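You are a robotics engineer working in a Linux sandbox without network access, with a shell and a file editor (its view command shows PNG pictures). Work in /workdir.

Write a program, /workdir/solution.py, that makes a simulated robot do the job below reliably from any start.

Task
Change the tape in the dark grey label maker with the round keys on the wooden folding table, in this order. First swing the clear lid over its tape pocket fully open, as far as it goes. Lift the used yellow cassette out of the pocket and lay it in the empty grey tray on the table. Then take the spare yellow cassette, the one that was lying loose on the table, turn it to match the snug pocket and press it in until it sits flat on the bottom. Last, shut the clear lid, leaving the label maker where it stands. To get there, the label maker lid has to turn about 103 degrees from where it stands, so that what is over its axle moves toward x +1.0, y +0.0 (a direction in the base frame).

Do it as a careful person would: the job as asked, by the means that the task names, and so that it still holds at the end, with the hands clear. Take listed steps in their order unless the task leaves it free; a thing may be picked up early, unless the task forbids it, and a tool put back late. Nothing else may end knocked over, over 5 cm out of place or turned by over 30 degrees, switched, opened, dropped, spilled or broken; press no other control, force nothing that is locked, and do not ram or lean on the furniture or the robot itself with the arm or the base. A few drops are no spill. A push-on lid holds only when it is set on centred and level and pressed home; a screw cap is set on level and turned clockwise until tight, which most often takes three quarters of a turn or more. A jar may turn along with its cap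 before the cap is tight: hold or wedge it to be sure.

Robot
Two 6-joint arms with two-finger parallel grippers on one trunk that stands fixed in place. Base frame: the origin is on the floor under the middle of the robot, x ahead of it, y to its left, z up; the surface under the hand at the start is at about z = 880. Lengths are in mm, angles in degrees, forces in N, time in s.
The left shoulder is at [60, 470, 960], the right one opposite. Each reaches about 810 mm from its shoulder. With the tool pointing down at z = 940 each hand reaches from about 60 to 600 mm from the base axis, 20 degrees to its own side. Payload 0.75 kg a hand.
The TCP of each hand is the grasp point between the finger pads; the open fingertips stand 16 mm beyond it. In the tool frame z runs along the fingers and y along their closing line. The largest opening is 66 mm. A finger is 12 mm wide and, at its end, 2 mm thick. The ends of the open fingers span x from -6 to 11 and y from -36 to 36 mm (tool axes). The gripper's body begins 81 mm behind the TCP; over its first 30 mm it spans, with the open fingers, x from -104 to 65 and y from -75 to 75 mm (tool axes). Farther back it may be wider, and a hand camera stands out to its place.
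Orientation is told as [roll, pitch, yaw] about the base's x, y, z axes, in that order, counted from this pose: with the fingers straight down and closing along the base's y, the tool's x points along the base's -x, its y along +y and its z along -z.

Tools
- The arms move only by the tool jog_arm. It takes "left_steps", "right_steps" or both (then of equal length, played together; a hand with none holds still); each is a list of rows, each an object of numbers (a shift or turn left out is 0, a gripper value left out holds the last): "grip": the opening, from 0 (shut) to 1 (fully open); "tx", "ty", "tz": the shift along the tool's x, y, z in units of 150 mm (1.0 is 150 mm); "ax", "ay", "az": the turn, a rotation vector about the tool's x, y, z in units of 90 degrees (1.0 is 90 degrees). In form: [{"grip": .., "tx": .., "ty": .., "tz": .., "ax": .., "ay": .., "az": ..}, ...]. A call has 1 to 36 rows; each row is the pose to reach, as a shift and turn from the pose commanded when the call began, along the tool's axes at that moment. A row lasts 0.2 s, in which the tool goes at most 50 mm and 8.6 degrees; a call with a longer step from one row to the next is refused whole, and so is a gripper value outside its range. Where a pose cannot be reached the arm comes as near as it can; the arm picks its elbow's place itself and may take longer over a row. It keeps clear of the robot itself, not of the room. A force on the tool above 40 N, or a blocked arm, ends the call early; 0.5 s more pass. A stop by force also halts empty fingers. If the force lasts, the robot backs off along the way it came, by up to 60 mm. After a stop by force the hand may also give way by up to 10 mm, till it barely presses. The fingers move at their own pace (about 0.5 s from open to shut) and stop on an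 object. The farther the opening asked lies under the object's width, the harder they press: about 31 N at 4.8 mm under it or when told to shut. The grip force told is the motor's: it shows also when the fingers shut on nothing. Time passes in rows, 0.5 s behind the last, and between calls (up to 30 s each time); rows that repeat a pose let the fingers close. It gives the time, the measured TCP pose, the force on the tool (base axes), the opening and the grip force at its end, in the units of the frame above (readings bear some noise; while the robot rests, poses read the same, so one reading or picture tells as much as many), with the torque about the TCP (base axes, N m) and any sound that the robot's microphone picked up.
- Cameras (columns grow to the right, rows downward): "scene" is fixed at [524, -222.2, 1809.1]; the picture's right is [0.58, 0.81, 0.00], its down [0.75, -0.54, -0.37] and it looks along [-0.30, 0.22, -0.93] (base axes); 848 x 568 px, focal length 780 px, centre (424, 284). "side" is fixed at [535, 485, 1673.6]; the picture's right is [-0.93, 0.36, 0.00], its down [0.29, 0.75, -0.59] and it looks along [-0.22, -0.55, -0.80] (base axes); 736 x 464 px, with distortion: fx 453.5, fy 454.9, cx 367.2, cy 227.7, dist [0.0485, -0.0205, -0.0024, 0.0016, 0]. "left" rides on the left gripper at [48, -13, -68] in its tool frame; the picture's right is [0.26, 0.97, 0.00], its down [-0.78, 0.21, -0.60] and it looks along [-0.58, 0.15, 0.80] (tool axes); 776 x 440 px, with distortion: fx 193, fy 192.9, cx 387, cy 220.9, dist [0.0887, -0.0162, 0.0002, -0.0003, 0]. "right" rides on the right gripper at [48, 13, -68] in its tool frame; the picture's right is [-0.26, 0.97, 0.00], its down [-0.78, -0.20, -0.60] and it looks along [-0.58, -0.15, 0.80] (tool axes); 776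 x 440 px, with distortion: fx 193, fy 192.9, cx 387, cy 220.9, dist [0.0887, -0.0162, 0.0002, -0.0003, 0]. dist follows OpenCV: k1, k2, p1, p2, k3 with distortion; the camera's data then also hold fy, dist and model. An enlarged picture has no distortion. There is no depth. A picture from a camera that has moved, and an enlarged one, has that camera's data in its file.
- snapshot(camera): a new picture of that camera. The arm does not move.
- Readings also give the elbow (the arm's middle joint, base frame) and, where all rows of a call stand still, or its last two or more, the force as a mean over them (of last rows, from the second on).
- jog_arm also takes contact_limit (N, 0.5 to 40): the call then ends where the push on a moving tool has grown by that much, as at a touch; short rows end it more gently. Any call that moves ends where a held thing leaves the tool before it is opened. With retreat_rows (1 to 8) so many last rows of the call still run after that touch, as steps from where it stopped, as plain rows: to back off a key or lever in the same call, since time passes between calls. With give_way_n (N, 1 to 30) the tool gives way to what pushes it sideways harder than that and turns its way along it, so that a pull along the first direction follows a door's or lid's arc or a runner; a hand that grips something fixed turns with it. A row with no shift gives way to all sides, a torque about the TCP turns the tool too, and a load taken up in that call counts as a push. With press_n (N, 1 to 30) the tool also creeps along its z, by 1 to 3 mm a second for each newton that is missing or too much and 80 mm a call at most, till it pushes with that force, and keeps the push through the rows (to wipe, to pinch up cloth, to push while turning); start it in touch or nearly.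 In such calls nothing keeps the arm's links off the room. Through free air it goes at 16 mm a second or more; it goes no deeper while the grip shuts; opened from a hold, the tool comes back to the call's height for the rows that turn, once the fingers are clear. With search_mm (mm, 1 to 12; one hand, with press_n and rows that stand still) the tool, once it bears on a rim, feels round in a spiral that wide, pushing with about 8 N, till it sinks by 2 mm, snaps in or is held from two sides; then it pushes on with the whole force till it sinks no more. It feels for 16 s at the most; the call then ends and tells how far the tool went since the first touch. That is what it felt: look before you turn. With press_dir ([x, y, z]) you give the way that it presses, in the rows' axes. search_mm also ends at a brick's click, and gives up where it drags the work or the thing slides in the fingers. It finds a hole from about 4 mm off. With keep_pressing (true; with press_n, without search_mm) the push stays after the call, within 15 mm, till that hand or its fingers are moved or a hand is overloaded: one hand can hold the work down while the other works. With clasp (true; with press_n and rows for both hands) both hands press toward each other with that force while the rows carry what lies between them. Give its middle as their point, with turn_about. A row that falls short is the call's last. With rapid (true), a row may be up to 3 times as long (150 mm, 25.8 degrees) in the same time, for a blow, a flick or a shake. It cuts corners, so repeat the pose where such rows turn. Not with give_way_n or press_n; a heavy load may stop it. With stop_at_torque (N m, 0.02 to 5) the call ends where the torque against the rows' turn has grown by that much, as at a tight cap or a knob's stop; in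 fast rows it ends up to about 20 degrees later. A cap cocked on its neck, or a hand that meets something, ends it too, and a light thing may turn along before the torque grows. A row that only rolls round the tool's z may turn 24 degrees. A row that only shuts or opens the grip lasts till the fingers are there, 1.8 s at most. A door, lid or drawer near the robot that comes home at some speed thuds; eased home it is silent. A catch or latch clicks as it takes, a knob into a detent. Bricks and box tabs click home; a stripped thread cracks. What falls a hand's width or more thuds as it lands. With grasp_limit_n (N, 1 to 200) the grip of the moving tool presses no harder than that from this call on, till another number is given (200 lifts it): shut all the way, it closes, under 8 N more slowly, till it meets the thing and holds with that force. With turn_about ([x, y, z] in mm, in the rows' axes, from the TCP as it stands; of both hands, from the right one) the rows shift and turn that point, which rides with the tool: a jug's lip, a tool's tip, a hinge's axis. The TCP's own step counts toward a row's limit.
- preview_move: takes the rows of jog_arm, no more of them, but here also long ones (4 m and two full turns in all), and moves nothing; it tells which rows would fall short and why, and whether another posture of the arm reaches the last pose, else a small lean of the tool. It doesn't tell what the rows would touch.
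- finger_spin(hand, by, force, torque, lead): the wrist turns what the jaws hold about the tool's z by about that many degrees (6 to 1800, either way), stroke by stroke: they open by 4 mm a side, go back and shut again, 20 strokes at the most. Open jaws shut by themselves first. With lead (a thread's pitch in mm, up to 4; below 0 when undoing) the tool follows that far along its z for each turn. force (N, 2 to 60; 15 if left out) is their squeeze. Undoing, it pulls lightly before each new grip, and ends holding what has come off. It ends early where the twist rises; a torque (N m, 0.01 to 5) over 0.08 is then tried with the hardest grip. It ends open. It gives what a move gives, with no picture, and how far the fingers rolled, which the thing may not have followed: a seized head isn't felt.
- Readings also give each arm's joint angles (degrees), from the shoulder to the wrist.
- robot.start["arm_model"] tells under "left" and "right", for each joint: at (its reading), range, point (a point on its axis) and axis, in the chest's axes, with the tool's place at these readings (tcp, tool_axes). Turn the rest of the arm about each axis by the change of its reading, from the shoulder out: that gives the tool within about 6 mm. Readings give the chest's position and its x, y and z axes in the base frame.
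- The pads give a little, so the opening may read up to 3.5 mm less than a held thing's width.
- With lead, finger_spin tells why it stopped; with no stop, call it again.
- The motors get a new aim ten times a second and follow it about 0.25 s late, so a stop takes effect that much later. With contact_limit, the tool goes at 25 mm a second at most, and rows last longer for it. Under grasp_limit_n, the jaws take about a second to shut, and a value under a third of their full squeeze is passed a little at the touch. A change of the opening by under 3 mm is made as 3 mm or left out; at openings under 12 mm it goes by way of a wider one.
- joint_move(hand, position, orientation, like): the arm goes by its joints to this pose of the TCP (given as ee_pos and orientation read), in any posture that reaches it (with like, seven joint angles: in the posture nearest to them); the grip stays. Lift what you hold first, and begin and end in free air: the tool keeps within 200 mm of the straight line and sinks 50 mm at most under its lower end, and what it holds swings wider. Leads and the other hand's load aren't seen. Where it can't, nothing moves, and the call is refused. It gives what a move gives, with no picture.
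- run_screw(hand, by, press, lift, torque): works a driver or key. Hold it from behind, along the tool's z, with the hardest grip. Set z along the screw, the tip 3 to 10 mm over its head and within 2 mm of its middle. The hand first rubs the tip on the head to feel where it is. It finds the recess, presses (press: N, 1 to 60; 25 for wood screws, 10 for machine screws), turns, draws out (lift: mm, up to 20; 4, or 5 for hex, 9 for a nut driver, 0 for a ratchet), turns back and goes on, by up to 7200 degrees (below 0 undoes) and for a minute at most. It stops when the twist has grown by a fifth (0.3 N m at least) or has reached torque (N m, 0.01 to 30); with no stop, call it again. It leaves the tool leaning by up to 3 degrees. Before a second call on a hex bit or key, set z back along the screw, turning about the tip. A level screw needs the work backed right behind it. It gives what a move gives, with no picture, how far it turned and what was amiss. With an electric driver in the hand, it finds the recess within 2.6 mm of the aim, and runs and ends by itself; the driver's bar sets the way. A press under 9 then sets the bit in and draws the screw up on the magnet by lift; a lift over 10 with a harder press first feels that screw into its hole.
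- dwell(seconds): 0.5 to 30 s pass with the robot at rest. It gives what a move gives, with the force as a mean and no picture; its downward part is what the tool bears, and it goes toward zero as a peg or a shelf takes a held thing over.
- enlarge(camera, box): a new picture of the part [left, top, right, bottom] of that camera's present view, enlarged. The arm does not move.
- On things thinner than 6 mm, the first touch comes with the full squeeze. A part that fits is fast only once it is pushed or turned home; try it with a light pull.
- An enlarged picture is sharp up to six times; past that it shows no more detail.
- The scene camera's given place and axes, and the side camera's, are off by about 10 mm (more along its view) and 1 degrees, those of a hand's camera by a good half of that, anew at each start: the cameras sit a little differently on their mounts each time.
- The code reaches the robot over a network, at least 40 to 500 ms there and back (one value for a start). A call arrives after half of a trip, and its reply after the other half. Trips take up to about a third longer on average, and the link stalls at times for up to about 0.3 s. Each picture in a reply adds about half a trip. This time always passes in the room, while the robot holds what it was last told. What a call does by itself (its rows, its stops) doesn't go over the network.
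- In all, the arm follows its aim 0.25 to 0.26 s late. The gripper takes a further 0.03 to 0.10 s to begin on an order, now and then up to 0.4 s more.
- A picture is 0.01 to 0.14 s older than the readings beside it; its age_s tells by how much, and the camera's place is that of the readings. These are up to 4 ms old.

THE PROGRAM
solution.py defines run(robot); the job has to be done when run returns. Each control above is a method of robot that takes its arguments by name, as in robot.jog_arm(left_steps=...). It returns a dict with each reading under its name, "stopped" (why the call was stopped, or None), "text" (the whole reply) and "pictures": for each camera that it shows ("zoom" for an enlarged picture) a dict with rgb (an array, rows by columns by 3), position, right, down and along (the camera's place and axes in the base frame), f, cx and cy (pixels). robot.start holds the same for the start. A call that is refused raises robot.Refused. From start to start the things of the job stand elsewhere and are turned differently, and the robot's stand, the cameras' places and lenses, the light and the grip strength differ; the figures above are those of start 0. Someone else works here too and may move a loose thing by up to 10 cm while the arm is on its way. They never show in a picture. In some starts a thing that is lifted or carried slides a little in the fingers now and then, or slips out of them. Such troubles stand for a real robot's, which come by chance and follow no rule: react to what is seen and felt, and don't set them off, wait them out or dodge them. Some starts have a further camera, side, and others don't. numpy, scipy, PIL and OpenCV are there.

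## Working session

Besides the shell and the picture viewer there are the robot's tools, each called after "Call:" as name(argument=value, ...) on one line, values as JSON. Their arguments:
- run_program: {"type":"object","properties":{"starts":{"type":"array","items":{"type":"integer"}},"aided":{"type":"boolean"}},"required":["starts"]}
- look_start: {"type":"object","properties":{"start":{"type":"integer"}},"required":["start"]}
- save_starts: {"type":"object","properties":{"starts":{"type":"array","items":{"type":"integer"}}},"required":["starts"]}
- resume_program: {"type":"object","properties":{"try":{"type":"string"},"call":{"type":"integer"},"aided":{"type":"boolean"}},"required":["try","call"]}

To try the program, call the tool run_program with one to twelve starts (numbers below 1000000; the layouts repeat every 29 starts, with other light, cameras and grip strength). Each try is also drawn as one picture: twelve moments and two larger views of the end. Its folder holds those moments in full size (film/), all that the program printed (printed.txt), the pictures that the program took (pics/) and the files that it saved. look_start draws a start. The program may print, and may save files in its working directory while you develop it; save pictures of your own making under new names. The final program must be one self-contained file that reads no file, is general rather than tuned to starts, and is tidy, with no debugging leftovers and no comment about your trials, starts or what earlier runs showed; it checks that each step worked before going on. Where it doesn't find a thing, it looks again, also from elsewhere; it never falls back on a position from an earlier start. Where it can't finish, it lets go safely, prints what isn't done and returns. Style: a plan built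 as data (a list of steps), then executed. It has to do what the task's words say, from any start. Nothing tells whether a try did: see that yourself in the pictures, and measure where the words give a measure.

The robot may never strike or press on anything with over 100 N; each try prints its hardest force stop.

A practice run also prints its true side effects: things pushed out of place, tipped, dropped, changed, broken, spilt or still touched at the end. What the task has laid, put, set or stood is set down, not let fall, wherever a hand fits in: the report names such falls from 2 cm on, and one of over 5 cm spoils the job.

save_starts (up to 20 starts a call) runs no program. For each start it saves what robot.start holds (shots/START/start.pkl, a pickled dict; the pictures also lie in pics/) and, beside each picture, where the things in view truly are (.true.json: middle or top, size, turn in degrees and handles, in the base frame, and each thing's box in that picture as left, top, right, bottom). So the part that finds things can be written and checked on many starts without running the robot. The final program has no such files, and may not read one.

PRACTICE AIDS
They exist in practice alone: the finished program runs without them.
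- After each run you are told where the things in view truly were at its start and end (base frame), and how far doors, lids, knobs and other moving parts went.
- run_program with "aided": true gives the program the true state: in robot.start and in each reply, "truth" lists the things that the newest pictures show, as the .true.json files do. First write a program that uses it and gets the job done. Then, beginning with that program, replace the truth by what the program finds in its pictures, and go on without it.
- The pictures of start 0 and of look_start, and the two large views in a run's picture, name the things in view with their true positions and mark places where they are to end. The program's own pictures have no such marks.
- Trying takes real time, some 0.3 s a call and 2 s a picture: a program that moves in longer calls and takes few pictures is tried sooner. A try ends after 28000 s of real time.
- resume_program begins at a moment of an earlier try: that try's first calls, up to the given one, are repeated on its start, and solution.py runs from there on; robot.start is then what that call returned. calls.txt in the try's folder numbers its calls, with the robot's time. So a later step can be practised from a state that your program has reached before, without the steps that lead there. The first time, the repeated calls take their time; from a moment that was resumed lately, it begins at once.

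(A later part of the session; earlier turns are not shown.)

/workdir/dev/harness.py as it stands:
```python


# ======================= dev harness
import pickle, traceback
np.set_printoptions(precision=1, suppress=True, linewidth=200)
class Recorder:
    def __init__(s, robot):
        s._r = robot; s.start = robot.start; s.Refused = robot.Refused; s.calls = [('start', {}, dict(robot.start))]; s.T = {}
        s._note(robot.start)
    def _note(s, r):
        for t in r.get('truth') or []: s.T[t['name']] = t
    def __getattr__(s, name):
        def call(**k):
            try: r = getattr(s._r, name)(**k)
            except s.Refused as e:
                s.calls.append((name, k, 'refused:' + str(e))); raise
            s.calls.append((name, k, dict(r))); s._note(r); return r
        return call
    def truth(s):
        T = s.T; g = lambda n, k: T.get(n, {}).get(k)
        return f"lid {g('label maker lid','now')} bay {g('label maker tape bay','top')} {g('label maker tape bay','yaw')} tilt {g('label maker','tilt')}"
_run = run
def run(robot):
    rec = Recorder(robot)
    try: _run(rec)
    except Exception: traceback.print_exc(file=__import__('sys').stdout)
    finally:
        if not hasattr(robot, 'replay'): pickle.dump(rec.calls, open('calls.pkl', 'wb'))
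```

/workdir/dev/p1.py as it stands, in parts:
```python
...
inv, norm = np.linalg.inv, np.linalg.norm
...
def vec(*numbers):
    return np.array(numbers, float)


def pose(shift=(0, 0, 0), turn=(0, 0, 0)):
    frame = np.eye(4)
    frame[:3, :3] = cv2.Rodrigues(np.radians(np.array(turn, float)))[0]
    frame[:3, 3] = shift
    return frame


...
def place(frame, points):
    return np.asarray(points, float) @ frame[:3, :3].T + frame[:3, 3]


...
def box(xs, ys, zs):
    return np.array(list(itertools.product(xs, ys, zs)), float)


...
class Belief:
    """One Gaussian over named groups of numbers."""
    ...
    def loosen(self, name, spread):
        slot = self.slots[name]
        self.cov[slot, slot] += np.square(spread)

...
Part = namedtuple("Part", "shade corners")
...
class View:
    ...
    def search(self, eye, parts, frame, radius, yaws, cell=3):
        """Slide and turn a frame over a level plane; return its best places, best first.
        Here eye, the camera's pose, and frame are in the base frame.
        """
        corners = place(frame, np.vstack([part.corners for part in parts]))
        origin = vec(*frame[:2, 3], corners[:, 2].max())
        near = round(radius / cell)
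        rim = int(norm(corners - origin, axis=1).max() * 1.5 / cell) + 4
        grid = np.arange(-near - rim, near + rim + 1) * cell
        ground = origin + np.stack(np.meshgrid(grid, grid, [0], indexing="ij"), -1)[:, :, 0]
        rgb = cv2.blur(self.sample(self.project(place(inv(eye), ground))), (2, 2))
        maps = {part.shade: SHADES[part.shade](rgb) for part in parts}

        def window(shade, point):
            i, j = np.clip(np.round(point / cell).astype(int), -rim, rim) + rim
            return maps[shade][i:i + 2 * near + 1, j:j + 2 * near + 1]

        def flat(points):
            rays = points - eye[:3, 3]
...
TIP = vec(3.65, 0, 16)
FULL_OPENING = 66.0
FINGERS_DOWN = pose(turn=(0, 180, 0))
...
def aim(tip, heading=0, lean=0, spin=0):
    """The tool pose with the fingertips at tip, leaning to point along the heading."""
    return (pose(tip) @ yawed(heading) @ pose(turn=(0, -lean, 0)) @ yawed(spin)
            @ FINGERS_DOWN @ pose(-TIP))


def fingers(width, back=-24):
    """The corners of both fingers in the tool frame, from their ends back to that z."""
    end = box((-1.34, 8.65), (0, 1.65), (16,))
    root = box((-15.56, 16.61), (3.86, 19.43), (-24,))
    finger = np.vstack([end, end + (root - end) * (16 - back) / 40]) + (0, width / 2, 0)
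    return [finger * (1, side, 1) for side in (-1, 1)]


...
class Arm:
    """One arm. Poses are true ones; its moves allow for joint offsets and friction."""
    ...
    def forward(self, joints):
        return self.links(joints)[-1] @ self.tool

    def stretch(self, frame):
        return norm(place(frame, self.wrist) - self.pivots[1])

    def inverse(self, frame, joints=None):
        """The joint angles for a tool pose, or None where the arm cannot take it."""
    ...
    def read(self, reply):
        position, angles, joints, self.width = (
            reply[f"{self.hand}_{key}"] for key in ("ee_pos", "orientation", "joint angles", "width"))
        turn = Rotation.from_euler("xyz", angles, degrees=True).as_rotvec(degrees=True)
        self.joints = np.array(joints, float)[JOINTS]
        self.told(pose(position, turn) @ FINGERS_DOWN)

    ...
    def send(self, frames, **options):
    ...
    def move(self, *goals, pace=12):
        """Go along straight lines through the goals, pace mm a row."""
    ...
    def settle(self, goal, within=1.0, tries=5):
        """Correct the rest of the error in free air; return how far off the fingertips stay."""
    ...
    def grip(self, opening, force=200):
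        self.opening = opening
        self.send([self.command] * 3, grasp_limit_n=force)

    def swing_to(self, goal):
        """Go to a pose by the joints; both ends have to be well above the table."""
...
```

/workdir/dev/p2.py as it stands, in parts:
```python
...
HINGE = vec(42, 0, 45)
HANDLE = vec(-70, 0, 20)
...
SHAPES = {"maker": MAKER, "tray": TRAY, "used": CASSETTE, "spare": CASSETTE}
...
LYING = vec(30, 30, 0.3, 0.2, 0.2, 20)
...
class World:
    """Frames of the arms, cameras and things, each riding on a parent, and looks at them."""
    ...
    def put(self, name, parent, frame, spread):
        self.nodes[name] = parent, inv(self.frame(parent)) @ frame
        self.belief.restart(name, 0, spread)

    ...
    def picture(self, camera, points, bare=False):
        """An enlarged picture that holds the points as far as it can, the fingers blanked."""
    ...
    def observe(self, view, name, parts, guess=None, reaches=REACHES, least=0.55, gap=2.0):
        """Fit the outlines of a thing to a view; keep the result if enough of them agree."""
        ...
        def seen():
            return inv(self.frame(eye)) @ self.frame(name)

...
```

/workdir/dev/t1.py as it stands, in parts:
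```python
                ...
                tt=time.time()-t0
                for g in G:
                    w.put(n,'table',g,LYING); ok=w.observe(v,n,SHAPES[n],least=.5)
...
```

```bash
cd /workdir/dev; sed -i 's/rgb = cv2.blur(self.sample(self.project(place(inv(eye), ground))), (2, 2))/rgb = cv2.GaussianBlur(self.sample(self.project(place(inv(eye), ground))), (3, 3), 0.6)/' p1.py
sed -i "s/                for g in G:/                for g in G:\n                    if n=='spare' and norm(g[:2,3]-w.frame('maker')[:2,3])<50: continue/" t1.py
python3 t1.py 2>&1 | sed 's/np.float64//g; s/[()]//g; s/True //' | tr -d "'" | cut -c1-130
```

```text
../runs/006_start1/log.pkl
   maker, scene, 979, 0.81, 1.2 [-2.9 -0.8] -0.0 0.3 4
   spare, scene, 111, 0.92, 1.2 [ 0.7 -9.5] 0.2 0.0 4
   tray, scene, 323, 0.93, 1.3 [ 0.5 -2.6] -0.3 0.1 4
   maker, scene, 973, 0.74, 2.4
   left, left, 391, 0.73, 1.1 [-0.1  4.   3.2 -0.3  0.1  0.4] 0.1
   left, left, 232, 0.98, 1.8 [-0.1  3.8  3.7 -0.3  0.1  0.4] 0.1
   right, right, 325, 0.7, 1.2 [ 0.1 -2.8  1.9  0.6 -0.1 -0.3] 0.1
   right, right, 211, 1.0, 2.2 [-0.8 -2.9  2.5  0.6  0.4 -0.4] 0.1
   maker, left, 984, 0.74, 1.4 [ 1.7 -3.6 -0.5] [-0.1 -0.   0.1  1.5 -1.8 -1.9] 0.1
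   maker, left, 699, 0.76, 0.7 [ 0.1 -0.4  0.6] [-0.1 -0.  -0.2  1.4 -1.5 -1.8] 0.1
   maker, left, 614, 0.72, 0.3 [0.4 0.1 0. ] [-0.1 -0.1 -0.3  1.5 -1.4 -1.8] 0.1
   maker, left, 702, 0.67, 0.9 [ 0.2 -0.7  0.9] [-0.1  0.1 -0.7  1.8 -1.1 -1.9] 0.1
   maker, left, 877, 0.69, 0.9 [-0.6  0.2 -0. ] [-0.1  0.1 -0.7  1.6 -0.9 -1.7] 0.1
   spare, left, 115, 0.96, 0.7 [ 0.1 -1.6  0.5] [-0.2 -0.  -0.7  1.5 -1.1 -1.6] 0.1
   spare, left, 115, 0.94, 0.8 [-1.  -0.3  1.1] [-0.3  0.  -0.8  1.5 -1.  -1.9] 0.1
   maker, right, 995, 0.69, 2.1 [-1.6 -0.6  6.7] [-0.9 -0.9  0.3  2.  -1.5  2.4] 0.1
   maker, right, 763, 0.63, 0.9 [-0.8  1.5 -1.5] [-0.8 -0.5 -0.4  2.1 -1.2  2.2] 0.1
   maker, right, 913, 0.67, 0.8 [0.5 0.2 1. ] [-0.8 -0.5 -0.6  1.8 -1.2  2.4] 0.1
../runs/006_start10/log.pkl
   maker, scene, 1015, 0.72, 1.3 [30.1 25.4] -0.0 0.3 4
   spare, scene, 111, 0.94, 1.5 [30.2 14.5] 0.3 0.0 4
   tray, scene, 323, 0.97, 2.6 [21.2 -3.6] -0.0 0.1 4
   maker, scene, 986, 0.55, 2.3
   left, left, 385, 0.74, 1.1 [-0.2  1.3  0.4 -0.5  0.2  0.3] 0.1
   left, left, 241, 0.97, 0.6 [-0.1  1.3  0.2 -0.6  0.2  0.3] 0.1
   right, right, 373, 0.66, 1.2 [-0.8 -0.   1.1 -0.5 -0.4  0.2] 0.1
   right, right, 227, 0.98, 0.4 [-0.8 -0.   1.  -0.6 -0.4  0.2] 0.1
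   maker, left, 965, 0.72, 3.0 [28.3  4.2  0.4] [-1.2  0.8 -1.   0.6  1.  -2.8] 0.1
   maker, left, 670, 0.76, 0.8 [-0.3 -1.9  1.1] [-1.1  0.7 -1.   0.8  0.9 -2.6] 0.1
   maker, left, 504, 0.79, 0.6 [-0.2 -0.8  0.1] [-1.   0.6 -1.   0.9  1.  -2.7] 0.1
   maker, left, 721, 0.69, 1.2 [-2.1 -1.7 -3.9] [-0.6  0.8 -0.9  0.9  1.4 -2.3] 0.1
   maker, left, 887, 0.68, 1.0 [ 0.2 -0.1  1.6] [-0.5  0.8 -1.1  0.8  1.6 -2. ] 0.1
   spare, left, 114, 0.98, 1.1 [ 1.5 -1.  -1.1] [-0.8  0.4 -0.8  0.7  1.6 -1.9] 0.1
   spare, left, 115, 0.89, 1.0 [-0.8  0.8 -0. ] [-0.7  0.4 -0.6  0.9  1.4 -1.6] 0.1
   maker, right, 779, 0.66, 2.4 [-2.7  4.4  9.2] [ 0.1 -0.8  0.8  2.2 -3.1 -0.7] 0.1
   maker, right, 898, 0.67, 0.9 [-0.6  1.2  1. ] [ 0.2 -0.6  0.3  2.  -2.7 -0.3] 0.1
../runs/006_start13/log.pkl
   maker, scene, 1016, 0.78, 1.5 [-2.2 13.4] 0.5 0.3 4
   spare, scene, 114, 0.61, 0.4 [-2.4 17.3] 1.0 0.0 4
   tray, scene, 322, 0.54, 2.5 [ 5.6 21.5] 0.5 0.1 4
   maker, scene, 1016, 0.62, 3.4
   left, left, 374, 0.76, 0.9 [-1.3 -1.8 -4.2 -0.1  0.2  0. ] 0.1
   left, left, 249, 0.95, 0.5 [-1.4 -1.9 -4.1 -0.1  0.3  0. ] 0.1
   right, right, 246, 0.88, 2.6 [ 1.4  1.8 12.9  0.7 -0.3  0.4] 0.1
   right, right, 182, 1.0, 1.0 [ 1.2  1.8 13.2  0.7 -0.2  0.4] 0.1
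   maker, left, 977, 0.72, 3.2 [-13.5  27.1   2. ] [-0.8 -1.8  1.6  1.3  0.1  3.4] 0.1
   maker, left, 737, 0.77, 1.5 [ 1.2  3.6 -1.8] [-1.4 -1.7  1.6  1.2  0.7  2.6] 0.1
   maker, left, 661, 0.72, 0.3 [ 0.8  0.8 -0.2] [-1.5 -1.7  1.6  1.2  0.8  2.6] 0.1
   maker, left, 771, 0.63, 2.2 [4.6 2.4 4. ] [-2.6 -1.2  0.2  1.8  0.8  1.2] 0.1
   maker, left, 931, 0.68, 0.9 [-1.  -0.   0.2] [-2.5 -1.3  0.3  1.6  0.8  1.4] 0.1
   spare, left, 114, 0.87, 2.4 [ 5.7 -2.4  1.1] [-3.4 -1.2  0.1  1.7  1.   1.4] 0.1
   spare, left, 115, 0.96, 1.3 [-3.3  2.5  0.8] [-3.  -0.7 -0.4  1.9  0.9  1.2] 0.1
   maker, right, 980, 0.71, 3.6 [17.4 11.7  2. ] [ 0.1  2.  -3.  -2.5 -0.3  1.2] 0.1
   maker, right, 641, 0.62, 2.5 [-3.6  6.2 -1.4] [ 0.9  2.1 -3.1 -2.3  0.2  2.4] 0.1
   maker, right, 817, 0.66, 1.6 [ 0.3 -1.1  0.6] [ 0.9  2.1 -3.4 -2.7  0.8  2.9] 0.1
../runs/006_start16/log.pkl
   maker, scene, 1015, 0.73, 0.7 [3.7 0.8] 0.1 0.3 4
   spare, scene, 114, 0.74, 0.4 [3.8 2.8] 0.6 0.0 4
   tray, scene, 322, 1.0, 0.4 [3.6 2.9] 0.2 0.1 4
   maker, scene, 1015, 0.62, 1.9
   left, left, 418, 0.68, 1.4 [ 1.7  7.4 -2.6  0.1  0.2 -0.1] 0.1
   left, left, 272, 0.9, 1.8 [ 1.8  7.2 -2.   0.1  0.1 -0.1] 0.1
   right, right, 248, 0.97, 1.7 [-1.1 -3.6  9.5  0.1 -0.1  0. ] 0.1
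   right, right, 185, 1.0, 2.0 [-1.1 -3.8 10.1  0.  -0.1 -0. ] 0.1
   maker, left, 974, 0.73, 1.1 [-1.5 -1.1 -1.8] [-0.   0.   0.1 -0.4 -1.1  1.7] 0.1
   maker, left, 759, 0.69, 1.1 [0.8 1.  1.2] [-0.4  0.3 -0.6 -0.1 -0.8  1. ] 0.1
   maker, left, 850, 0.68, 1.2 [-1.  -0.1  0.7] [-0.2  0.1 -0.5 -0.4 -0.8  1.3] 0.1
   spare, left, 115, 0.79, 1.6 [1.5 1.4 0.4] [-0.6  0.1 -0.3 -0.1 -0.5  1.3] 0.1
   spare, left, 115, 1.0, 0.9 [-2.   0.6  1.2] [-0.4  0.3 -0.7 -0.1 -0.3  1.4] 0.1
   maker, right, 987, 0.7, 1.2 [ 8.8 -0.  -0.3] [-1.   0.3 -0.5  0.9 -0.1  0.2] 0.1
   maker, right, 765, 0.65, 1.2 [-0.4  2.7  0. ] [-0.7  0.4 -0.8  1.2  0.2  0.6] 0.1
   maker, right, 893, 0.66, 1.2 [-0.1 -0.   0.5] [-0.6  0.4 -1.   0.8  0.4  1. ] 0.1
../runs/006_start7/log.pkl
   maker, scene, 1015, 0.79, 0.7 [ 0.2 27.9] 0.0 0.3 4
   spare, scene, 111, 0.8, 0.6 [-1.5 27.1] -0.4 0.0 4
   tray, scene, 323, 0.93, 4.5 [-4.6  7.1] 0.1 0.1 4
   maker, scene, 985, 0.71, 1.9
   left, left, 339, 0.8, 1.4 [ 4.2  0.1  1.9  0.2  0.4 -0.5] 0.1
   left, left, 223, 0.97, 1.2 [ 4.2  0.2  1.5  0.3  0.4 -0.5] 0.1
   right, right, 384, 0.57, 1.4 [-3.3  1.2 -6.   0.1 -0.5  0. ] 0.1
   right, right, 261, 0.92, 0.8 [-3.6  1.3 -6.2  0.2 -0.3 -0. ] 0.1
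   maker, left, 965, 0.7, 1.8 [-3.9  7.1 -0.8] [-0.  -0.6  0.8  0.3 -1.9 -0.9] 0.1
   maker, left, 703, 0.76, 0.8 [-0.   1.1  0. ] [-0.2 -0.6  0.5  0.3 -1.4 -1. ] 0.1
   maker, left, 645, 0.71, 0.2 [ 0.2 -0.1  0.2] [-0.2 -0.6  0.5  0.3 -1.3 -1. ] 0.1
   maker, left, 735, 0.68, 1.3 [ 0.9 -0.9 -0.1] [-0.4 -0.2 -0.4  0.7 -0.9 -1.6] 0.1
   maker, left, 897, 0.67, 0.8 [-0.  -0.5  0.9] [-0.3 -0.1 -0.6  0.7 -0.7 -1.4] 0.1
   spare, left, 114, 0.77, 1.2 [ 0.5 -0.4  2. ] [-0.2 -0.  -0.8  0.3 -0.7 -1.6] 0.1
   spare, left, 114, 0.97, 0.8 [ 0.6 -0.1 -0.1] [-0.3  0.1 -0.8  0.6 -0.8 -1.5] 0.1
   maker, right, 974, 0.68, 2.9 [12.9  2.   0.6] [ 0.9  1.7 -2.  -5.   1.   2.6] 0.1
   maker, right, 674, 0.74, 1.0 [1.2 0.6 0.9] [ 0.9  1.5 -1.6 -5.2  0.7  2.5] 0.1
   False maker, right, 697, 0.11, 5.4 [0. 0. 0.] [ 0.9  1.5 -1.6 -5.2  0.7  2.5] 0.1
   maker, right, 691, 0.63, 1.0 [-1.5  2.4  1.6] [ 1.2  1.3 -1.4 -5.   0.5  3.1] 0.1
   maker, right, 827, 0.66, 1.4 [-0.7  0.2  0.3] [ 1.3  1.3 -1.6 -5.3  0.9  3.5] 0.1
../runs/006_start9/log.pkl
   maker, scene, 1015, 0.76, 0.6 [10.  -4.2] -0.2 0.3 4
   spare, scene, 111, 0.97, 1.7 [  6.7 -16.9] -0.3 0.0 4
   tray, scene, 323, 0.6, 1.9 [  4.5 -28.9] -1.6 0.0 4
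   maker, scene, 1015, 0.6, 2.4
   left, left, 313, 0.83, 1.5 [ 3.9 -6.6 -0.4 -0.3  0.4 -0. ] 0.1
   left, left, 220, 1.0, 0.5 [ 3.6 -6.7 -0.4 -0.4  0.5 -0.1] 0.1
   right, right, 374, 0.65, 2.0 [-5.3 -2.9 -9.3 -0.2  0.  -0.4] 0.1
   right, right, 270, 0.81, 1.0 [-5.8 -2.8 -9.3 -0.2  0.4 -0.5] 0.1
   maker, left, 971, 0.71, 2.7 [ 16.2 -20.   -2. ] [-0.8  0.8 -0.8  3.4 -2.1 -2.1] 0.1
   maker, left, 782, 0.68, 2.0 [-0.9 -5.3  0.4] [ 0.3  1.3 -1.7  3.4 -1.6 -0.4] 0.1
   maker, left, 933, 0.65, 0.6 [-0.1  0.1  0.7] [ 0.3  1.3 -1.9  3.4 -1.4 -0.3] 0.1
   spare, left, 114, 1.0, 0.7 [ 1.5 -0.7 -1.8] [ 0.3  1.2 -1.5  3.3 -1.3 -0.4] 0.1
   spare, left, 115, 0.97, 1.3 [-1.9  2.5  2.5] [ 0.5  1.  -1.5  3.8 -1.5 -0.3] 0.1
   maker, right, 958, 0.66, 2.3 [ -3.6 -11.9  -3.7] [ 0.1 -1.4  2.4 -1.6 -1.5 -0.1] 0.1
   maker, right, 716, 0.74, 1.1 [ 0.6 -2.  -1.1] [-0.1 -1.1  2.1 -1.8 -1.  -0.2] 0.1
   maker, right, 659, 0.72, 0.4 [ 0.6 -0.5 -0. ] [-0.1 -1.1  2.  -1.9 -0.9 -0.2] 0.1
   maker, right, 758, 0.67, 1.5 [3.  0.3 4.4] [-0.4 -0.8  0.9 -1.4 -0.8 -0.8] 0.1
   maker, right, 924, 0.67, 0.5 [-0.2  0.2  0.3] [-0.4 -0.8  0.8 -1.5 -0.7 -0.6] 0.1
```

```bash
cd /workdir/dev; cat >> p2.py <<'E'

    def look(self, camera, name, radius=40):
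        """Measure a thing again, near where it is thought to be; return whether it was seen."""
        parts, frame = SHAPES[name], self.frame(name)
        corners = place(frame, np.vstack([part.corners for part in parts]))
        view = self.picture(camera, box(*np.c_[corners.min(0), corners.max(0)] + np.outer((1, 1, 0), (-20, 20))))
        if camera in self.arms:
            self.belief.loosen(camera, np.full(6, 0.4))
        guesses = [None] + view.search(self.frame(f"{camera} camera"), parts, frame, radius, (-6, 0, 6), cell=2)
        for spread in (LYING / 20, LYING):
            self.belief.loosen(name, spread)
            if any(self.observe(view, name, parts, guess) for guess in guesses):
                return True
        return False

    def find(self, name, middle, radius, yaws):
        for camera in self.lenses:
            view = self.picture(camera, middle + box((-radius, radius), (-radius, radius), (0,)) * 1.3)
            for guess in view.search(self.frame(f"{camera} camera"), SHAPES[name], pose(middle), radius, yaws):
                self.put(name, "table", guess, LYING)
                if self.observe(view, name, SHAPES[name], least=0.5):
                    return True
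        return False

    def calibrate(self, arm):
        """Find how the hand's camera sits, from the outlines of its own fingers."""
        for opening in (30, FULL_OPENING):
            arm.grip(opening)
            parts = [Part("dark", corners) for corners in fingers(arm.width)]
            view = self.picture(arm.hand, place(arm.now, box((-25, 25), (-45, 45), (-15, 30))), bare=True)
            self.observe(view, arm.hand, parts, reaches=(14, 12, 10, 8, 6, 4, 3, 2, 1.5, 1), gap=0.7, least=0.45)
            print(self.last, self.belief[arm.hand + " camera"])
E
cat > x1.py <<'E'


def park(arm): arm.swing_to(aim((170, arm.side * 270, 1090), lean=15))
def shot(w, cam='scene'):
    w.picture(cam, place(w.frame('maker'), box((-170, 130), (-140, 200), (0, 150))))
def rel(w, a):
    return place(inv(w.frame('maker')), a.tip)
def run(robot):
    w = World(robot)
    for a in w.arms.values(): park(a)
    for a in w.arms.values(): w.calibrate(a)
    print(w.find('maker', vec(450, 30, 880), 250, np.arange(-60, 61, 6)), w.last, w.frame('maker')[:3, 3])
    M = w.frame('maker'); a = w.arms['left' if M[1, 3] > -25 else 'right']; s = a.side
    def at(angle, turn, up=0, lean=50):
        bar = place(pose(HINGE, (0, angle, 0)), HANDLE)
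        return w.frame('maker') @ pose(bar + (0, 0, up), (0, turn, 0)) @ aim((0, 0, 0), -90 * s, lean) @ pose((0, 0, 7))
    a.opening = 36
    a.swing_to(at(0, -10, 90)); print(w.look(a.hand, 'maker'), w.last, rel(w, a))
    a.move(at(0, -10, 30)); print(w.look(a.hand, 'maker'), w.last, rel(w, a))
    a.move(at(0, -10), pace=6); print('err', a.tip - place(at(0, -10), TIP), a.settle(at(0, -10)), a.trim)
    print(w.look(a.hand, 'maker'), w.last, a.settle(at(0, -10)))
    a.grip(0, 20); print(a.width, robot.truth())
    shot(w); w.picture(a.hand, place(w.frame('maker'), box((-100, 60), (-80, 80), (40,))))
    prev = 0
    for angle in (5, 10, 20, 30, 40, 50, 60):
        f = lambda t: at(t, -10 + t / 4)
        a.move(*[f(t) for t in np.linspace(prev, angle, 4)[1:]], pace=5); prev = angle
        r = robot.calls[-1][2]
        print(angle, 'err', a.tip - place(f(angle), TIP), 'F', r[a.hand + '_ft_force'], a.width, robot.truth(), r['text'][-150:] if 'sound' in r['text'] or 'click' in r['text'] else '')
    shot(w)
    a.grip(18); print(robot.truth())
    robot.dwell(seconds=3); print(robot.truth())
    a.move(a.now @ pose((0, 0, -60))); print(robot.truth())
    shot(w); w.look(a.hand, 'maker'); print(w.last)
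    park(a); shot(w); shot(w, 'side'); print(robot.truth())
E
cat p1.py p2.py x1.py harness.py > ../solution.py
```

```text
(no output)
```

Call:
run_program(starts=[0], aided=true)

```text
start 0: the program ran to its end; ended at 68 s after 46 calls; force stops 0; side effects: none; picture: runs/007_start0/film.png
truly, at the start (base frame, mm): label maker lid middle [458.0, 100.0, 925.0], turned to -0.0 degrees (shut 0.0, open 105.0); label tape cassette middle [460.0, 100.0, 905.0], turned -90.0 degrees; odds and ends tray middle [311.0, -193.0, 895.0], turned -128.0 degrees; spare tape cassette middle [398.0, 282.0, 889.0], turned -17.0 degrees; label maker tape bay top [460.0, 100.0, 896.0], turned -90.0 degrees; label maker power key middle [322.0, 135.0, 923.0], slid to -0.0 (shut 0.0, open 4.0); label maker socks key middle [357.0, 140.0, 923.0], slid to -0.0 (shut 0.0, open 4.0); label maker towels key middle [357.0, 100.0, 923.0], slid to -0.0 (shut 0.0, open 4.0); label maker print key middle [322.0, 65.0, 923.0], slid to -0.0 (shut 0.0, open 4.0); label maker sheets key middle [357.0, 60.0, 923.0], slid to -0.0 (shut 0.0, open 4.0); label maker middle [400.0, 60.0, 900.0], turned -90.0 degrees; stain brush middle [520.0, 290.0, 897.0], turned -80.0 degrees; label maker cord middle [610.0, 112.0, 890.0]; sponge middle [520.0, 420.0, 896.0]; label maker plug middle [640.0, 225.0, 894.0], turned 0.0 degrees; brass door key middle [635.0, 295.0, 881.0], turned -70.0 degrees
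truly, at the end (base frame, mm): label maker lid middle [474.0, 102.0, 966.0], turned to 68.6 degrees (shut 0.0, open 105.0); label tape cassette middle [446.0, 100.0, 905.0], turned -89.0 degrees; odds and ends tray middle [311.0, -193.0, 895.0], turned -128.0 degrees; spare tape cassette middle [398.0, 282.0, 889.0], turned -17.0 degrees; label maker tape bay top [448.0, 101.0, 896.0], turned -89.0 degrees; label maker power key middle [310.0, 132.0, 923.0], slid to -0.0 (shut 0.0, open 4.0); label maker socks key middle [344.0, 138.0, 923.0], slid to -0.0 (shut 0.0, open 4.0); label maker towels key middle [345.0, 98.0, 923.0], slid to -0.0 (shut 0.0, open 4.0); label maker print key middle [311.0, 62.0, 923.0], slid to -0.0 (shut 0.0, open 4.0); yellow dishcloth middle [343.0, -402.0, 881.0], its own corners [[249.0, -308.0, 881.0], [236.0, -476.0, 881.0], [432.0, -492.0, 883.0], [446.0, -325.0, 881.0]], 100% lying open; label maker sheets key middle [346.0, 58.0, 923.0], slid to -0.0 (shut 0.0, open 4.0); label maker middle [389.0, 60.0, 900.0], turned -89.0 degrees; stain brush middle [520.0, 290.0, 897.0], turned -80.0 degrees; kitchen scale tare button middle [514.0, -335.0, 899.0], slid to -0.0 (shut 0.0, open 2.0); sponge middle [520.0, 420.0, 896.0]
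truly, parts that move: label maker lid turns from 0 (shut) to 105 (open) degrees: -0 at the start, -0 to 68.6 on the way, 68.6 at the end; label maker power key slides from 0 (shut) to 4 (open) mm: -0 at the start, -0 to -0 on the way, -0 at the end; label maker socks key slides from 0 (shut) to 4 (open) mm: -0 at the start, -0 to -0 on the way, -0 at the end; label maker towels key slides from 0 (shut) to 4 (open) mm: -0 at the start, -0 to -0 on the way, -0 at the end; label maker print key slides from 0 (shut) to 4 (open) mm: -0 at the start, -0 to -0 on the way, -0 at the end; label maker sheets key slides from 0 (shut) to 4 (open) mm: -0 at the start, -0 to -0 on the way, -0 at the end; kitchen scale tare button slides from 0 (shut) to 2 (open) mm: -0 at the start, -0 to -0 on the way, -0 at the end; stain kit drawer slides from 0 (shut) to 336 (open) mm: 0 at the start, 0 to 0 on the way, 0 at the end
('left', 'left', 395, np.float64(0.72), np.float64(1.3)) [-1.5 -2.7 -6.5  0.2  0.  -0.2]
('left', 'left', 327, np.float64(0.84), np.float64(1.3)) [-1.3 -2.7 -6.2  0.2 -0.1 -0.1]
('right', 'right', 383, np.float64(0.74), np.float64(1.7)) [ 7.3 -1.4  2.4 -0.3  0.4  0.5]
('right', 'right', 315, np.float64(0.84), np.float64(1.1)) [ 7.  -1.5  2.6 -0.3  0.6  0.4]
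True ('maker', 'scene', 1016, np.float64(0.75), np.float64(0.2)) [459.6 109.4 879.8]
True ('maker', 'left', 576, np.float64(0.81), np.float64(0.8)) [-35.    3.6 136.8]
True ('maker', 'left', 706, np.float64(0.76), np.float64(0.6)) [-27.   -4.5  81. ]
err [ -0.7   1.  -10.5] 6.636967629234236 [-0.  -2.5 -0.6  0.1  0.5  0.1]
True ('maker', 'left', 721, np.float64(0.55), np.float64(0.4)) 2.641101718098137
7.0 lid 0.1 bay [460.0, 100.0, 896.0] -90.0 tilt 0
5 err [-2.6  0.8 -3.1] F [-11.4, 4.2, -11.2] 7.0 lid 0.2 bay [461.0, 100.0, 902.0] -90.0 tilt 2 
10 err [-2.1  1.2 -1.1] F [-14.7, 5.4, -10.0] 7.0 lid 0.2 bay [467.0, 100.0, 911.0] -90.0 tilt 6 
20 err [-2.8  2.3  5.1] F [-19.4, 8.5, -8.7] 7.0 lid 0.2 bay [479.0, 101.0, 933.0] -91.0 tilt 13 
30 err [-3.4  2.6  4.4] F [-20.7, 9.4, -8.8] 7.0 lid 0.2 bay [490.0, 102.0, 944.0] -91.0 tilt 18 
40 err [-0.4  3.  10. ] F [-18.6, 8.4, -6.4] 7.4 lid 51.6 bay [448.0, 102.0, 896.0] -88.0 tilt 0 
50 err [-1.9  1.9  8. ] F [-21.0, 9.4, -8.1] 7.4 lid 59.3 bay [448.0, 101.0, 897.0] -88.0 tilt 0 
60 err [-3.2  1.7  7.5] F [-23.1, 9.6, -7.9] 7.4 lid 68.1 bay [448.0, 101.0, 898.0] -89.0 tilt 1 
lid 68.6 bay [448.0, 101.0, 896.0] -89.0 tilt 0
lid 68.6 bay [448.0, 101.0, 896.0] -89.0 tilt 0
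lid 68.6 bay [448.0, 101.0, 896.0] -89.0 tilt 0
('maker', 'left', 523, np.float64(0.71), np.float64(3.6))
lid 68.6 bay [448.0, 101.0, 896.0] -89.0 tilt 0
```

View /workdir/runs/007_start0/film.png

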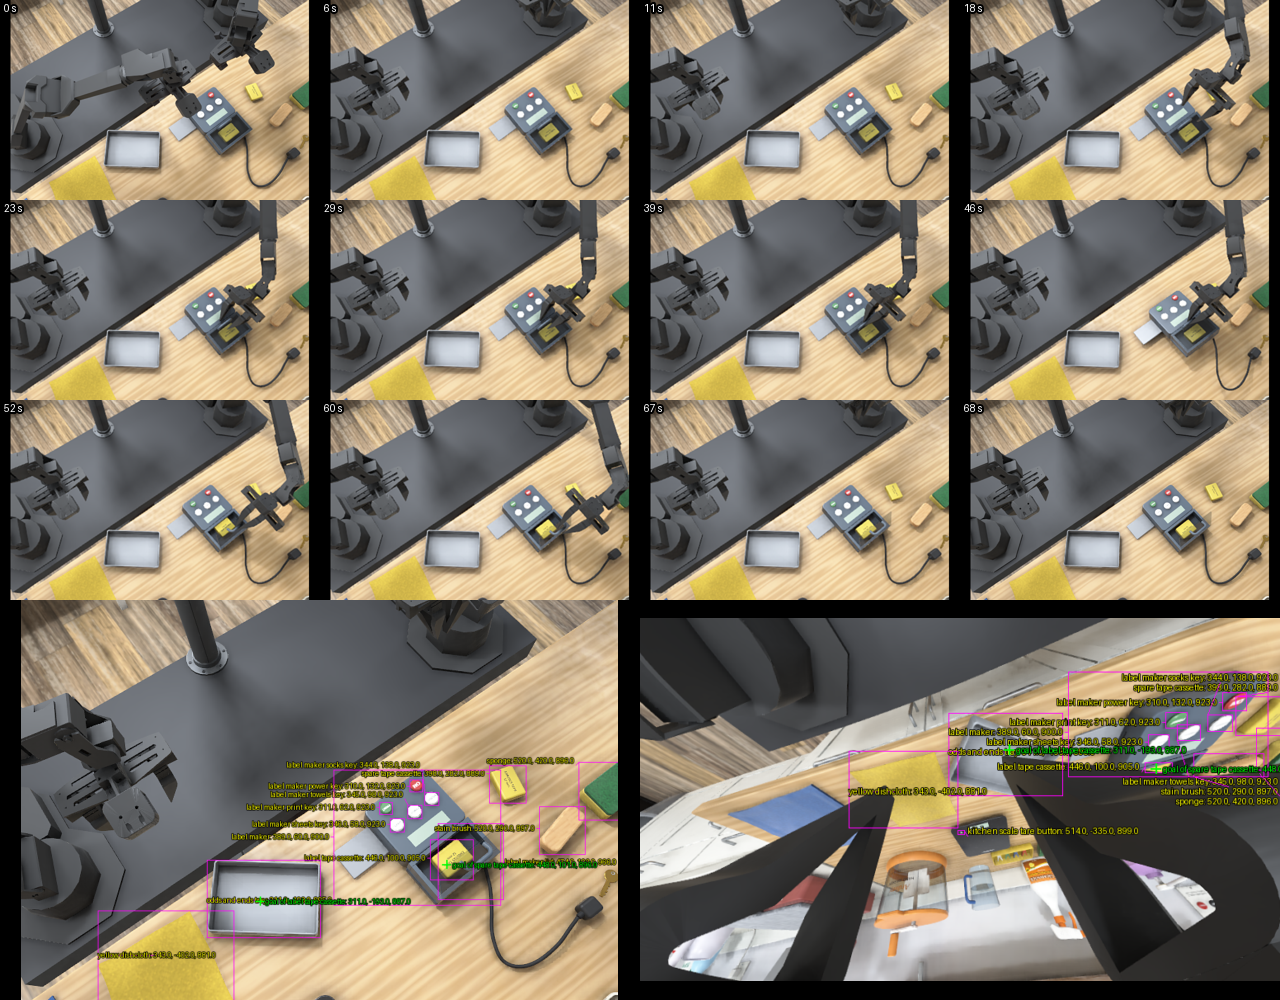

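```bash
cd /workdir/dev
cat > lag.py <<'E'
exec(open('p1.py').read())
import pickle,sys
np.set_printoptions(precision=2,suppress=True,linewidth=200,formatter={'float':lambda x:f'{x:5.1f}'})
C=pickle.load(open(sys.argv[1]+'/calls.pkl','rb')); h=sys.argv[2]
class R: start=C[0][2]
a=Arm(R,h,Belief()); cmd=a.forward(a.joints); q0=a.joints
for n,k,r in C[1:]:
    if isinstance(r,str) or h+'_ee_pos' not in r: continue
    if n=='joint_move' and k['hand']==h: cmd=pose(k['position'],Rotation.from_euler('xyz',k['orientation'],degrees=True).as_rotvec(degrees=True))@FINGERS_DOWN
    elif n=='jog_arm' and h+'_steps' in k:
        s=k[h+'_steps'][-1]; cmd=cmd@pose([150*s.get(x,0) for x in('tx','ty','tz')],[90*s.get(x,0) for x in('ax','ay','az')])
    elif n!='dwell': continue
    a.read(r); qc=a.inverse(cmd,a.joints)
    if qc is None: print('no ik'); continue
    print(f"{n[:3]} {r['clock']:5.1f} d{qc-q0} e{a.joints-qc} p{a.forward(a.joints)[:3,3]-cmd[:3,3]} s{a.stretch(cmd):.0f} F{np.array(r[h+'_ft_force'])}",r['stopped'] or ''); q0=qc
E
python3 lag.py ../runs/007_start0 left; python3 -c "
import pickle
C=pickle.load(open('../runs/007_start0/calls.pkl','rb'))
print(C[1][2]['text'][:300])
for n,k,r in C[1:]:
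    t=r['text'].lower()
    if any(w in t for w in('click','thud','sound')): print(n,r['clock'],[l for l in t.split('\n') if any(w in l for w in('click','thud','sound'))],[k for k in r if not k.startswith(('left','right'))])"
```

```text
Traceback (most recent call last):
  File "/workdir/dev/lag.py", line 4, in <module>
    C=pickle.load(open(sys.argv[1]+'/calls.pkl','rb')); h=sys.argv[2]
                  ~~~~^^^^^^^^^^^^^^^^^^^^^^^^^^^^^^^
FileNotFoundError: [Errno 2] No such file or directory: '../runs/007_start0/calls.pkl'
Traceback (most recent call last):
  File "<string>", line 3, in <module>
    C=pickle.load(open('../runs/007_start0/calls.pkl','rb'))
                  ~~~~^^^^^^^^^^^^^^^^^^^^^^^^^^^^^^^^^^^^^
FileNotFoundError: [Errno 2] No such file or directory: '../runs/007_start0/calls.pkl'
```

```bash
cd /workdir; ls -la runs/007_start0 runs/006_start1 | head -40; tail -5 runs/007_start0/printed.txt; head -30 runs/007_start0/calls.txt | cut -c1-200; find / -name calls.pkl 2>/dev/null
```

```text
runs/006_start1:
total 23204
drwxr-xr-x  4 agent agent     4096 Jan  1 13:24 .
drwxr-xr-x 14 agent agent     4096 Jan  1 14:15 ..
-rw-r--r--  1 agent agent      733 Jan  1  1970 calls.txt
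drwxr-xr-x  2 agent agent     4096 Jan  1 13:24 film
-rw-r--r--  1 agent agent  1705325 Jan  1  1970 film.png
-rw-r--r--  1 agent agent 22023791 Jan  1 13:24 log.pkl
drwxr-xr-x  2 agent agent     4096 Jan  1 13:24 pics
-rw-r--r--  1 agent agent        0 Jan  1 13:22 printed.txt
-rw-r--r--  1 agent agent     4884 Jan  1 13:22 solution.py

runs/007_start0:
total 1676
drwxr-xr-x  4 agent agent    4096 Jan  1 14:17 .
drwxr-xr-x 14 agent agent    4096 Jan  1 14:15 ..
-rw-r--r--  1 agent agent     823 Jan  1  1970 calls.txt
drwxr-xr-x  2 agent agent    4096 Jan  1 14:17 film
-rw-r--r--  1 agent agent 1655410 Jan  1  1970 film.png
drwxr-xr-x  2 agent agent    4096 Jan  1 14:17 pics
-rw-r--r--  1 agent agent    1752 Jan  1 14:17 printed.txt
-rw-r--r--  1 agent agent   29627 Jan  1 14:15 solution.py
lid 68.6 bay [448.0, 101.0, 896.0] -89.0 tilt 0
lid 68.6 bay [448.0, 101.0, 896.0] -89.0 tilt 0
lid 68.6 bay [448.0, 101.0, 896.0] -89.0 tilt 0
('maker', 'left', 523, np.float64(0.71), np.float64(3.6))
lid 68.6 bay [448.0, 101.0, 896.0] -89.0 tilt 0
1 1.6 s joint_move
2 4.2 s joint_move
3 5.9 s jog_arm
4 6.3 s enlarge
5 8.6 s jog_arm
6 9.0 s enlarge
7 11.0 s jog_arm
8 11.5 s enlarge
9 13.4 s jog_arm
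10 13.8 s enlarge
11 14.5 s enlarge
12 18.2 s joint_move
13 18.6 s enlarge
14 20.8 s jog_arm
15 21.2 s enlarge
16 23.4 s jog_arm
17 24.7 s jog_arm
18 25.9 s jog_arm
19 27.3 s jog_arm
20 28.6 s jog_arm
21 29.8 s jog_arm
22 30.2 s enlarge
23 31.9 s jog_arm
24 33.1 s jog_arm
25 34.4 s jog_arm
26 35.7 s jog_arm
27 37.0 s jog_arm
28 39.5 s jog_arm
29 39.8 s enlarge
30 40.4 s enlarge
```

```bash
cd /workdir/dev; sed -i "s/if not hasattr(robot, 'replay'): /if not globals().get('REPLAY'): /" harness.py
cat > x2.py <<'E'


def run(robot):
    w = World(robot)
    for a in w.arms.values(): a.swing_to(aim((170, a.side * 270, 1090), lean=15))
    a = w.arms['left']
    def step(d, n=1, rows=2):
        for i in range(n):
            c = a.command
            a.send([pose(vec(*d) * (k + 1) / rows) @ c for k in range(rows)])
    for P in (aim((460, 50, 1050), 0, 30), aim((370, 260, 1050), 0, 30)):
        a.swing_to(P)
        for t in (1, 3): a.read(robot.dwell(seconds=t))
        step((0, 0, -30), 2, 3)
        for t in (1, 3): a.read(robot.dwell(seconds=t))
        step((0, 0, -2), 3)
        step((0, 0, 3), 10)
        step((0, 0, 20), 1, 3)
        for t in (1, 3, 6): a.read(robot.dwell(seconds=t))
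        step((0, 0, -3), 10)
        step((0, 0, -20), 1, 3)
        step((-2, 2, 0), 8)
        step((2, -2, 0), 8)
E
cat p1.py p2.py x2.py harness.py > ../solution.py
```

```text
(no output)
```

Call:
run_program(starts=[0], aided=true)

```text
start 0: the program ran to its end; ended at 169 s after 104 calls; force stops 0; side effects: none; picture: runs/008_start0/film.png
truly, at the start (base frame, mm): label maker lid middle [458.0, 100.0, 925.0], turned to -0.0 degrees (shut 0.0, open 105.0); label tape cassette middle [460.0, 100.0, 905.0], turned -90.0 degrees; odds and ends tray middle [311.0, -193.0, 895.0], turned -128.0 degrees; spare tape cassette middle [398.0, 282.0, 889.0], turned -17.0 degrees; label maker tape bay top [460.0, 100.0, 896.0], turned -90.0 degrees; label maker power key middle [322.0, 135.0, 923.0], slid to -0.0 (shut 0.0, open 4.0); label maker socks key middle [357.0, 140.0, 923.0], slid to -0.0 (shut 0.0, open 4.0); label maker towels key middle [357.0, 100.0, 923.0], slid to -0.0 (shut 0.0, open 4.0); label maker print key middle [322.0, 65.0, 923.0], slid to -0.0 (shut 0.0, open 4.0); label maker sheets key middle [357.0, 60.0, 923.0], slid to -0.0 (shut 0.0, open 4.0); label maker middle [400.0, 60.0, 900.0], turned -90.0 degrees; stain brush middle [520.0, 290.0, 897.0], turned -80.0 degrees; label maker cord middle [610.0, 112.0, 890.0]; sponge middle [520.0, 420.0, 896.0]; label maker plug middle [640.0, 225.0, 894.0], turned 0.0 degrees; brass door key middle [635.0, 295.0, 881.0], turned -70.0 degrees
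truly, at the end (base frame, mm): label maker lid middle [458.0, 100.0, 925.0], turned to -0.0 degrees (shut 0.0, open 105.0); label tape cassette middle [460.0, 100.0, 905.0], turned -90.0 degrees; odds and ends tray middle [311.0, -193.0, 895.0], turned -128.0 degrees; spare tape cassette middle [398.0, 282.0, 889.0], turned -17.0 degrees; label maker tape bay top [460.0, 100.0, 896.0], turned -90.0 degrees; label maker socks key middle [357.0, 140.0, 923.0], slid to -0.0 (shut 0.0, open 4.0); label maker power key middle [322.0, 135.0, 923.0], slid to -0.0 (shut 0.0, open 4.0); label maker towels key middle [357.0, 100.0, 923.0], slid to -0.0 (shut 0.0, open 4.0); stain brush middle [520.0, 290.0, 897.0], turned -80.0 degrees; label maker middle [400.0, 60.0, 900.0], turned -90.0 degrees; label maker print key middle [322.0, 65.0, 923.0], slid to -0.0 (shut 0.0, open 4.0); label maker sheets key middle [357.0, 60.0, 923.0], slid to -0.0 (shut 0.0, open 4.0); sponge middle [520.0, 420.0, 896.0]; stain kit drawer middle [447.0, 310.0, 750.0], slid to 0.0 (shut 0.0, open 336.0); brass door key middle [635.0, 295.0, 881.0], turned -70.0 degrees; label maker plug middle [640.0, 225.0, 894.0], turned 0.0 degrees
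truly, parts that move: label maker lid turns from 0 (shut) to 105 (open) degrees: -0 at the start, -0 to -0 on the way, -0 at the end; label maker power key slides from 0 (shut) to 4 (open) mm: -0 at the start, -0 to -0 on the way, -0 at the end; label maker socks key slides from 0 (shut) to 4 (open) mm: -0 at the start, -0 to -0 on the way, -0 at the end; label maker towels key slides from 0 (shut) to 4 (open) mm: -0 at the start, -0 to -0 on the way, -0 at the end; label maker print key slides from 0 (shut) to 4 (open) mm: -0 at the start, -0 to -0 on the way, -0 at the end; label maker sheets key slides from 0 (shut) to 4 (open) mm: -0 at the start, -0 to -0 on the way, -0 at the end; kitchen scale tare button slides from 0 (shut) to 2 (open) mm: -0 at the start, -0 to -0 on the way, -0 at the end; stain kit drawer slides from 0 (shut) to 336 (open) mm: 0 at the start, 0 to 0 on the way, 0 at the end
```

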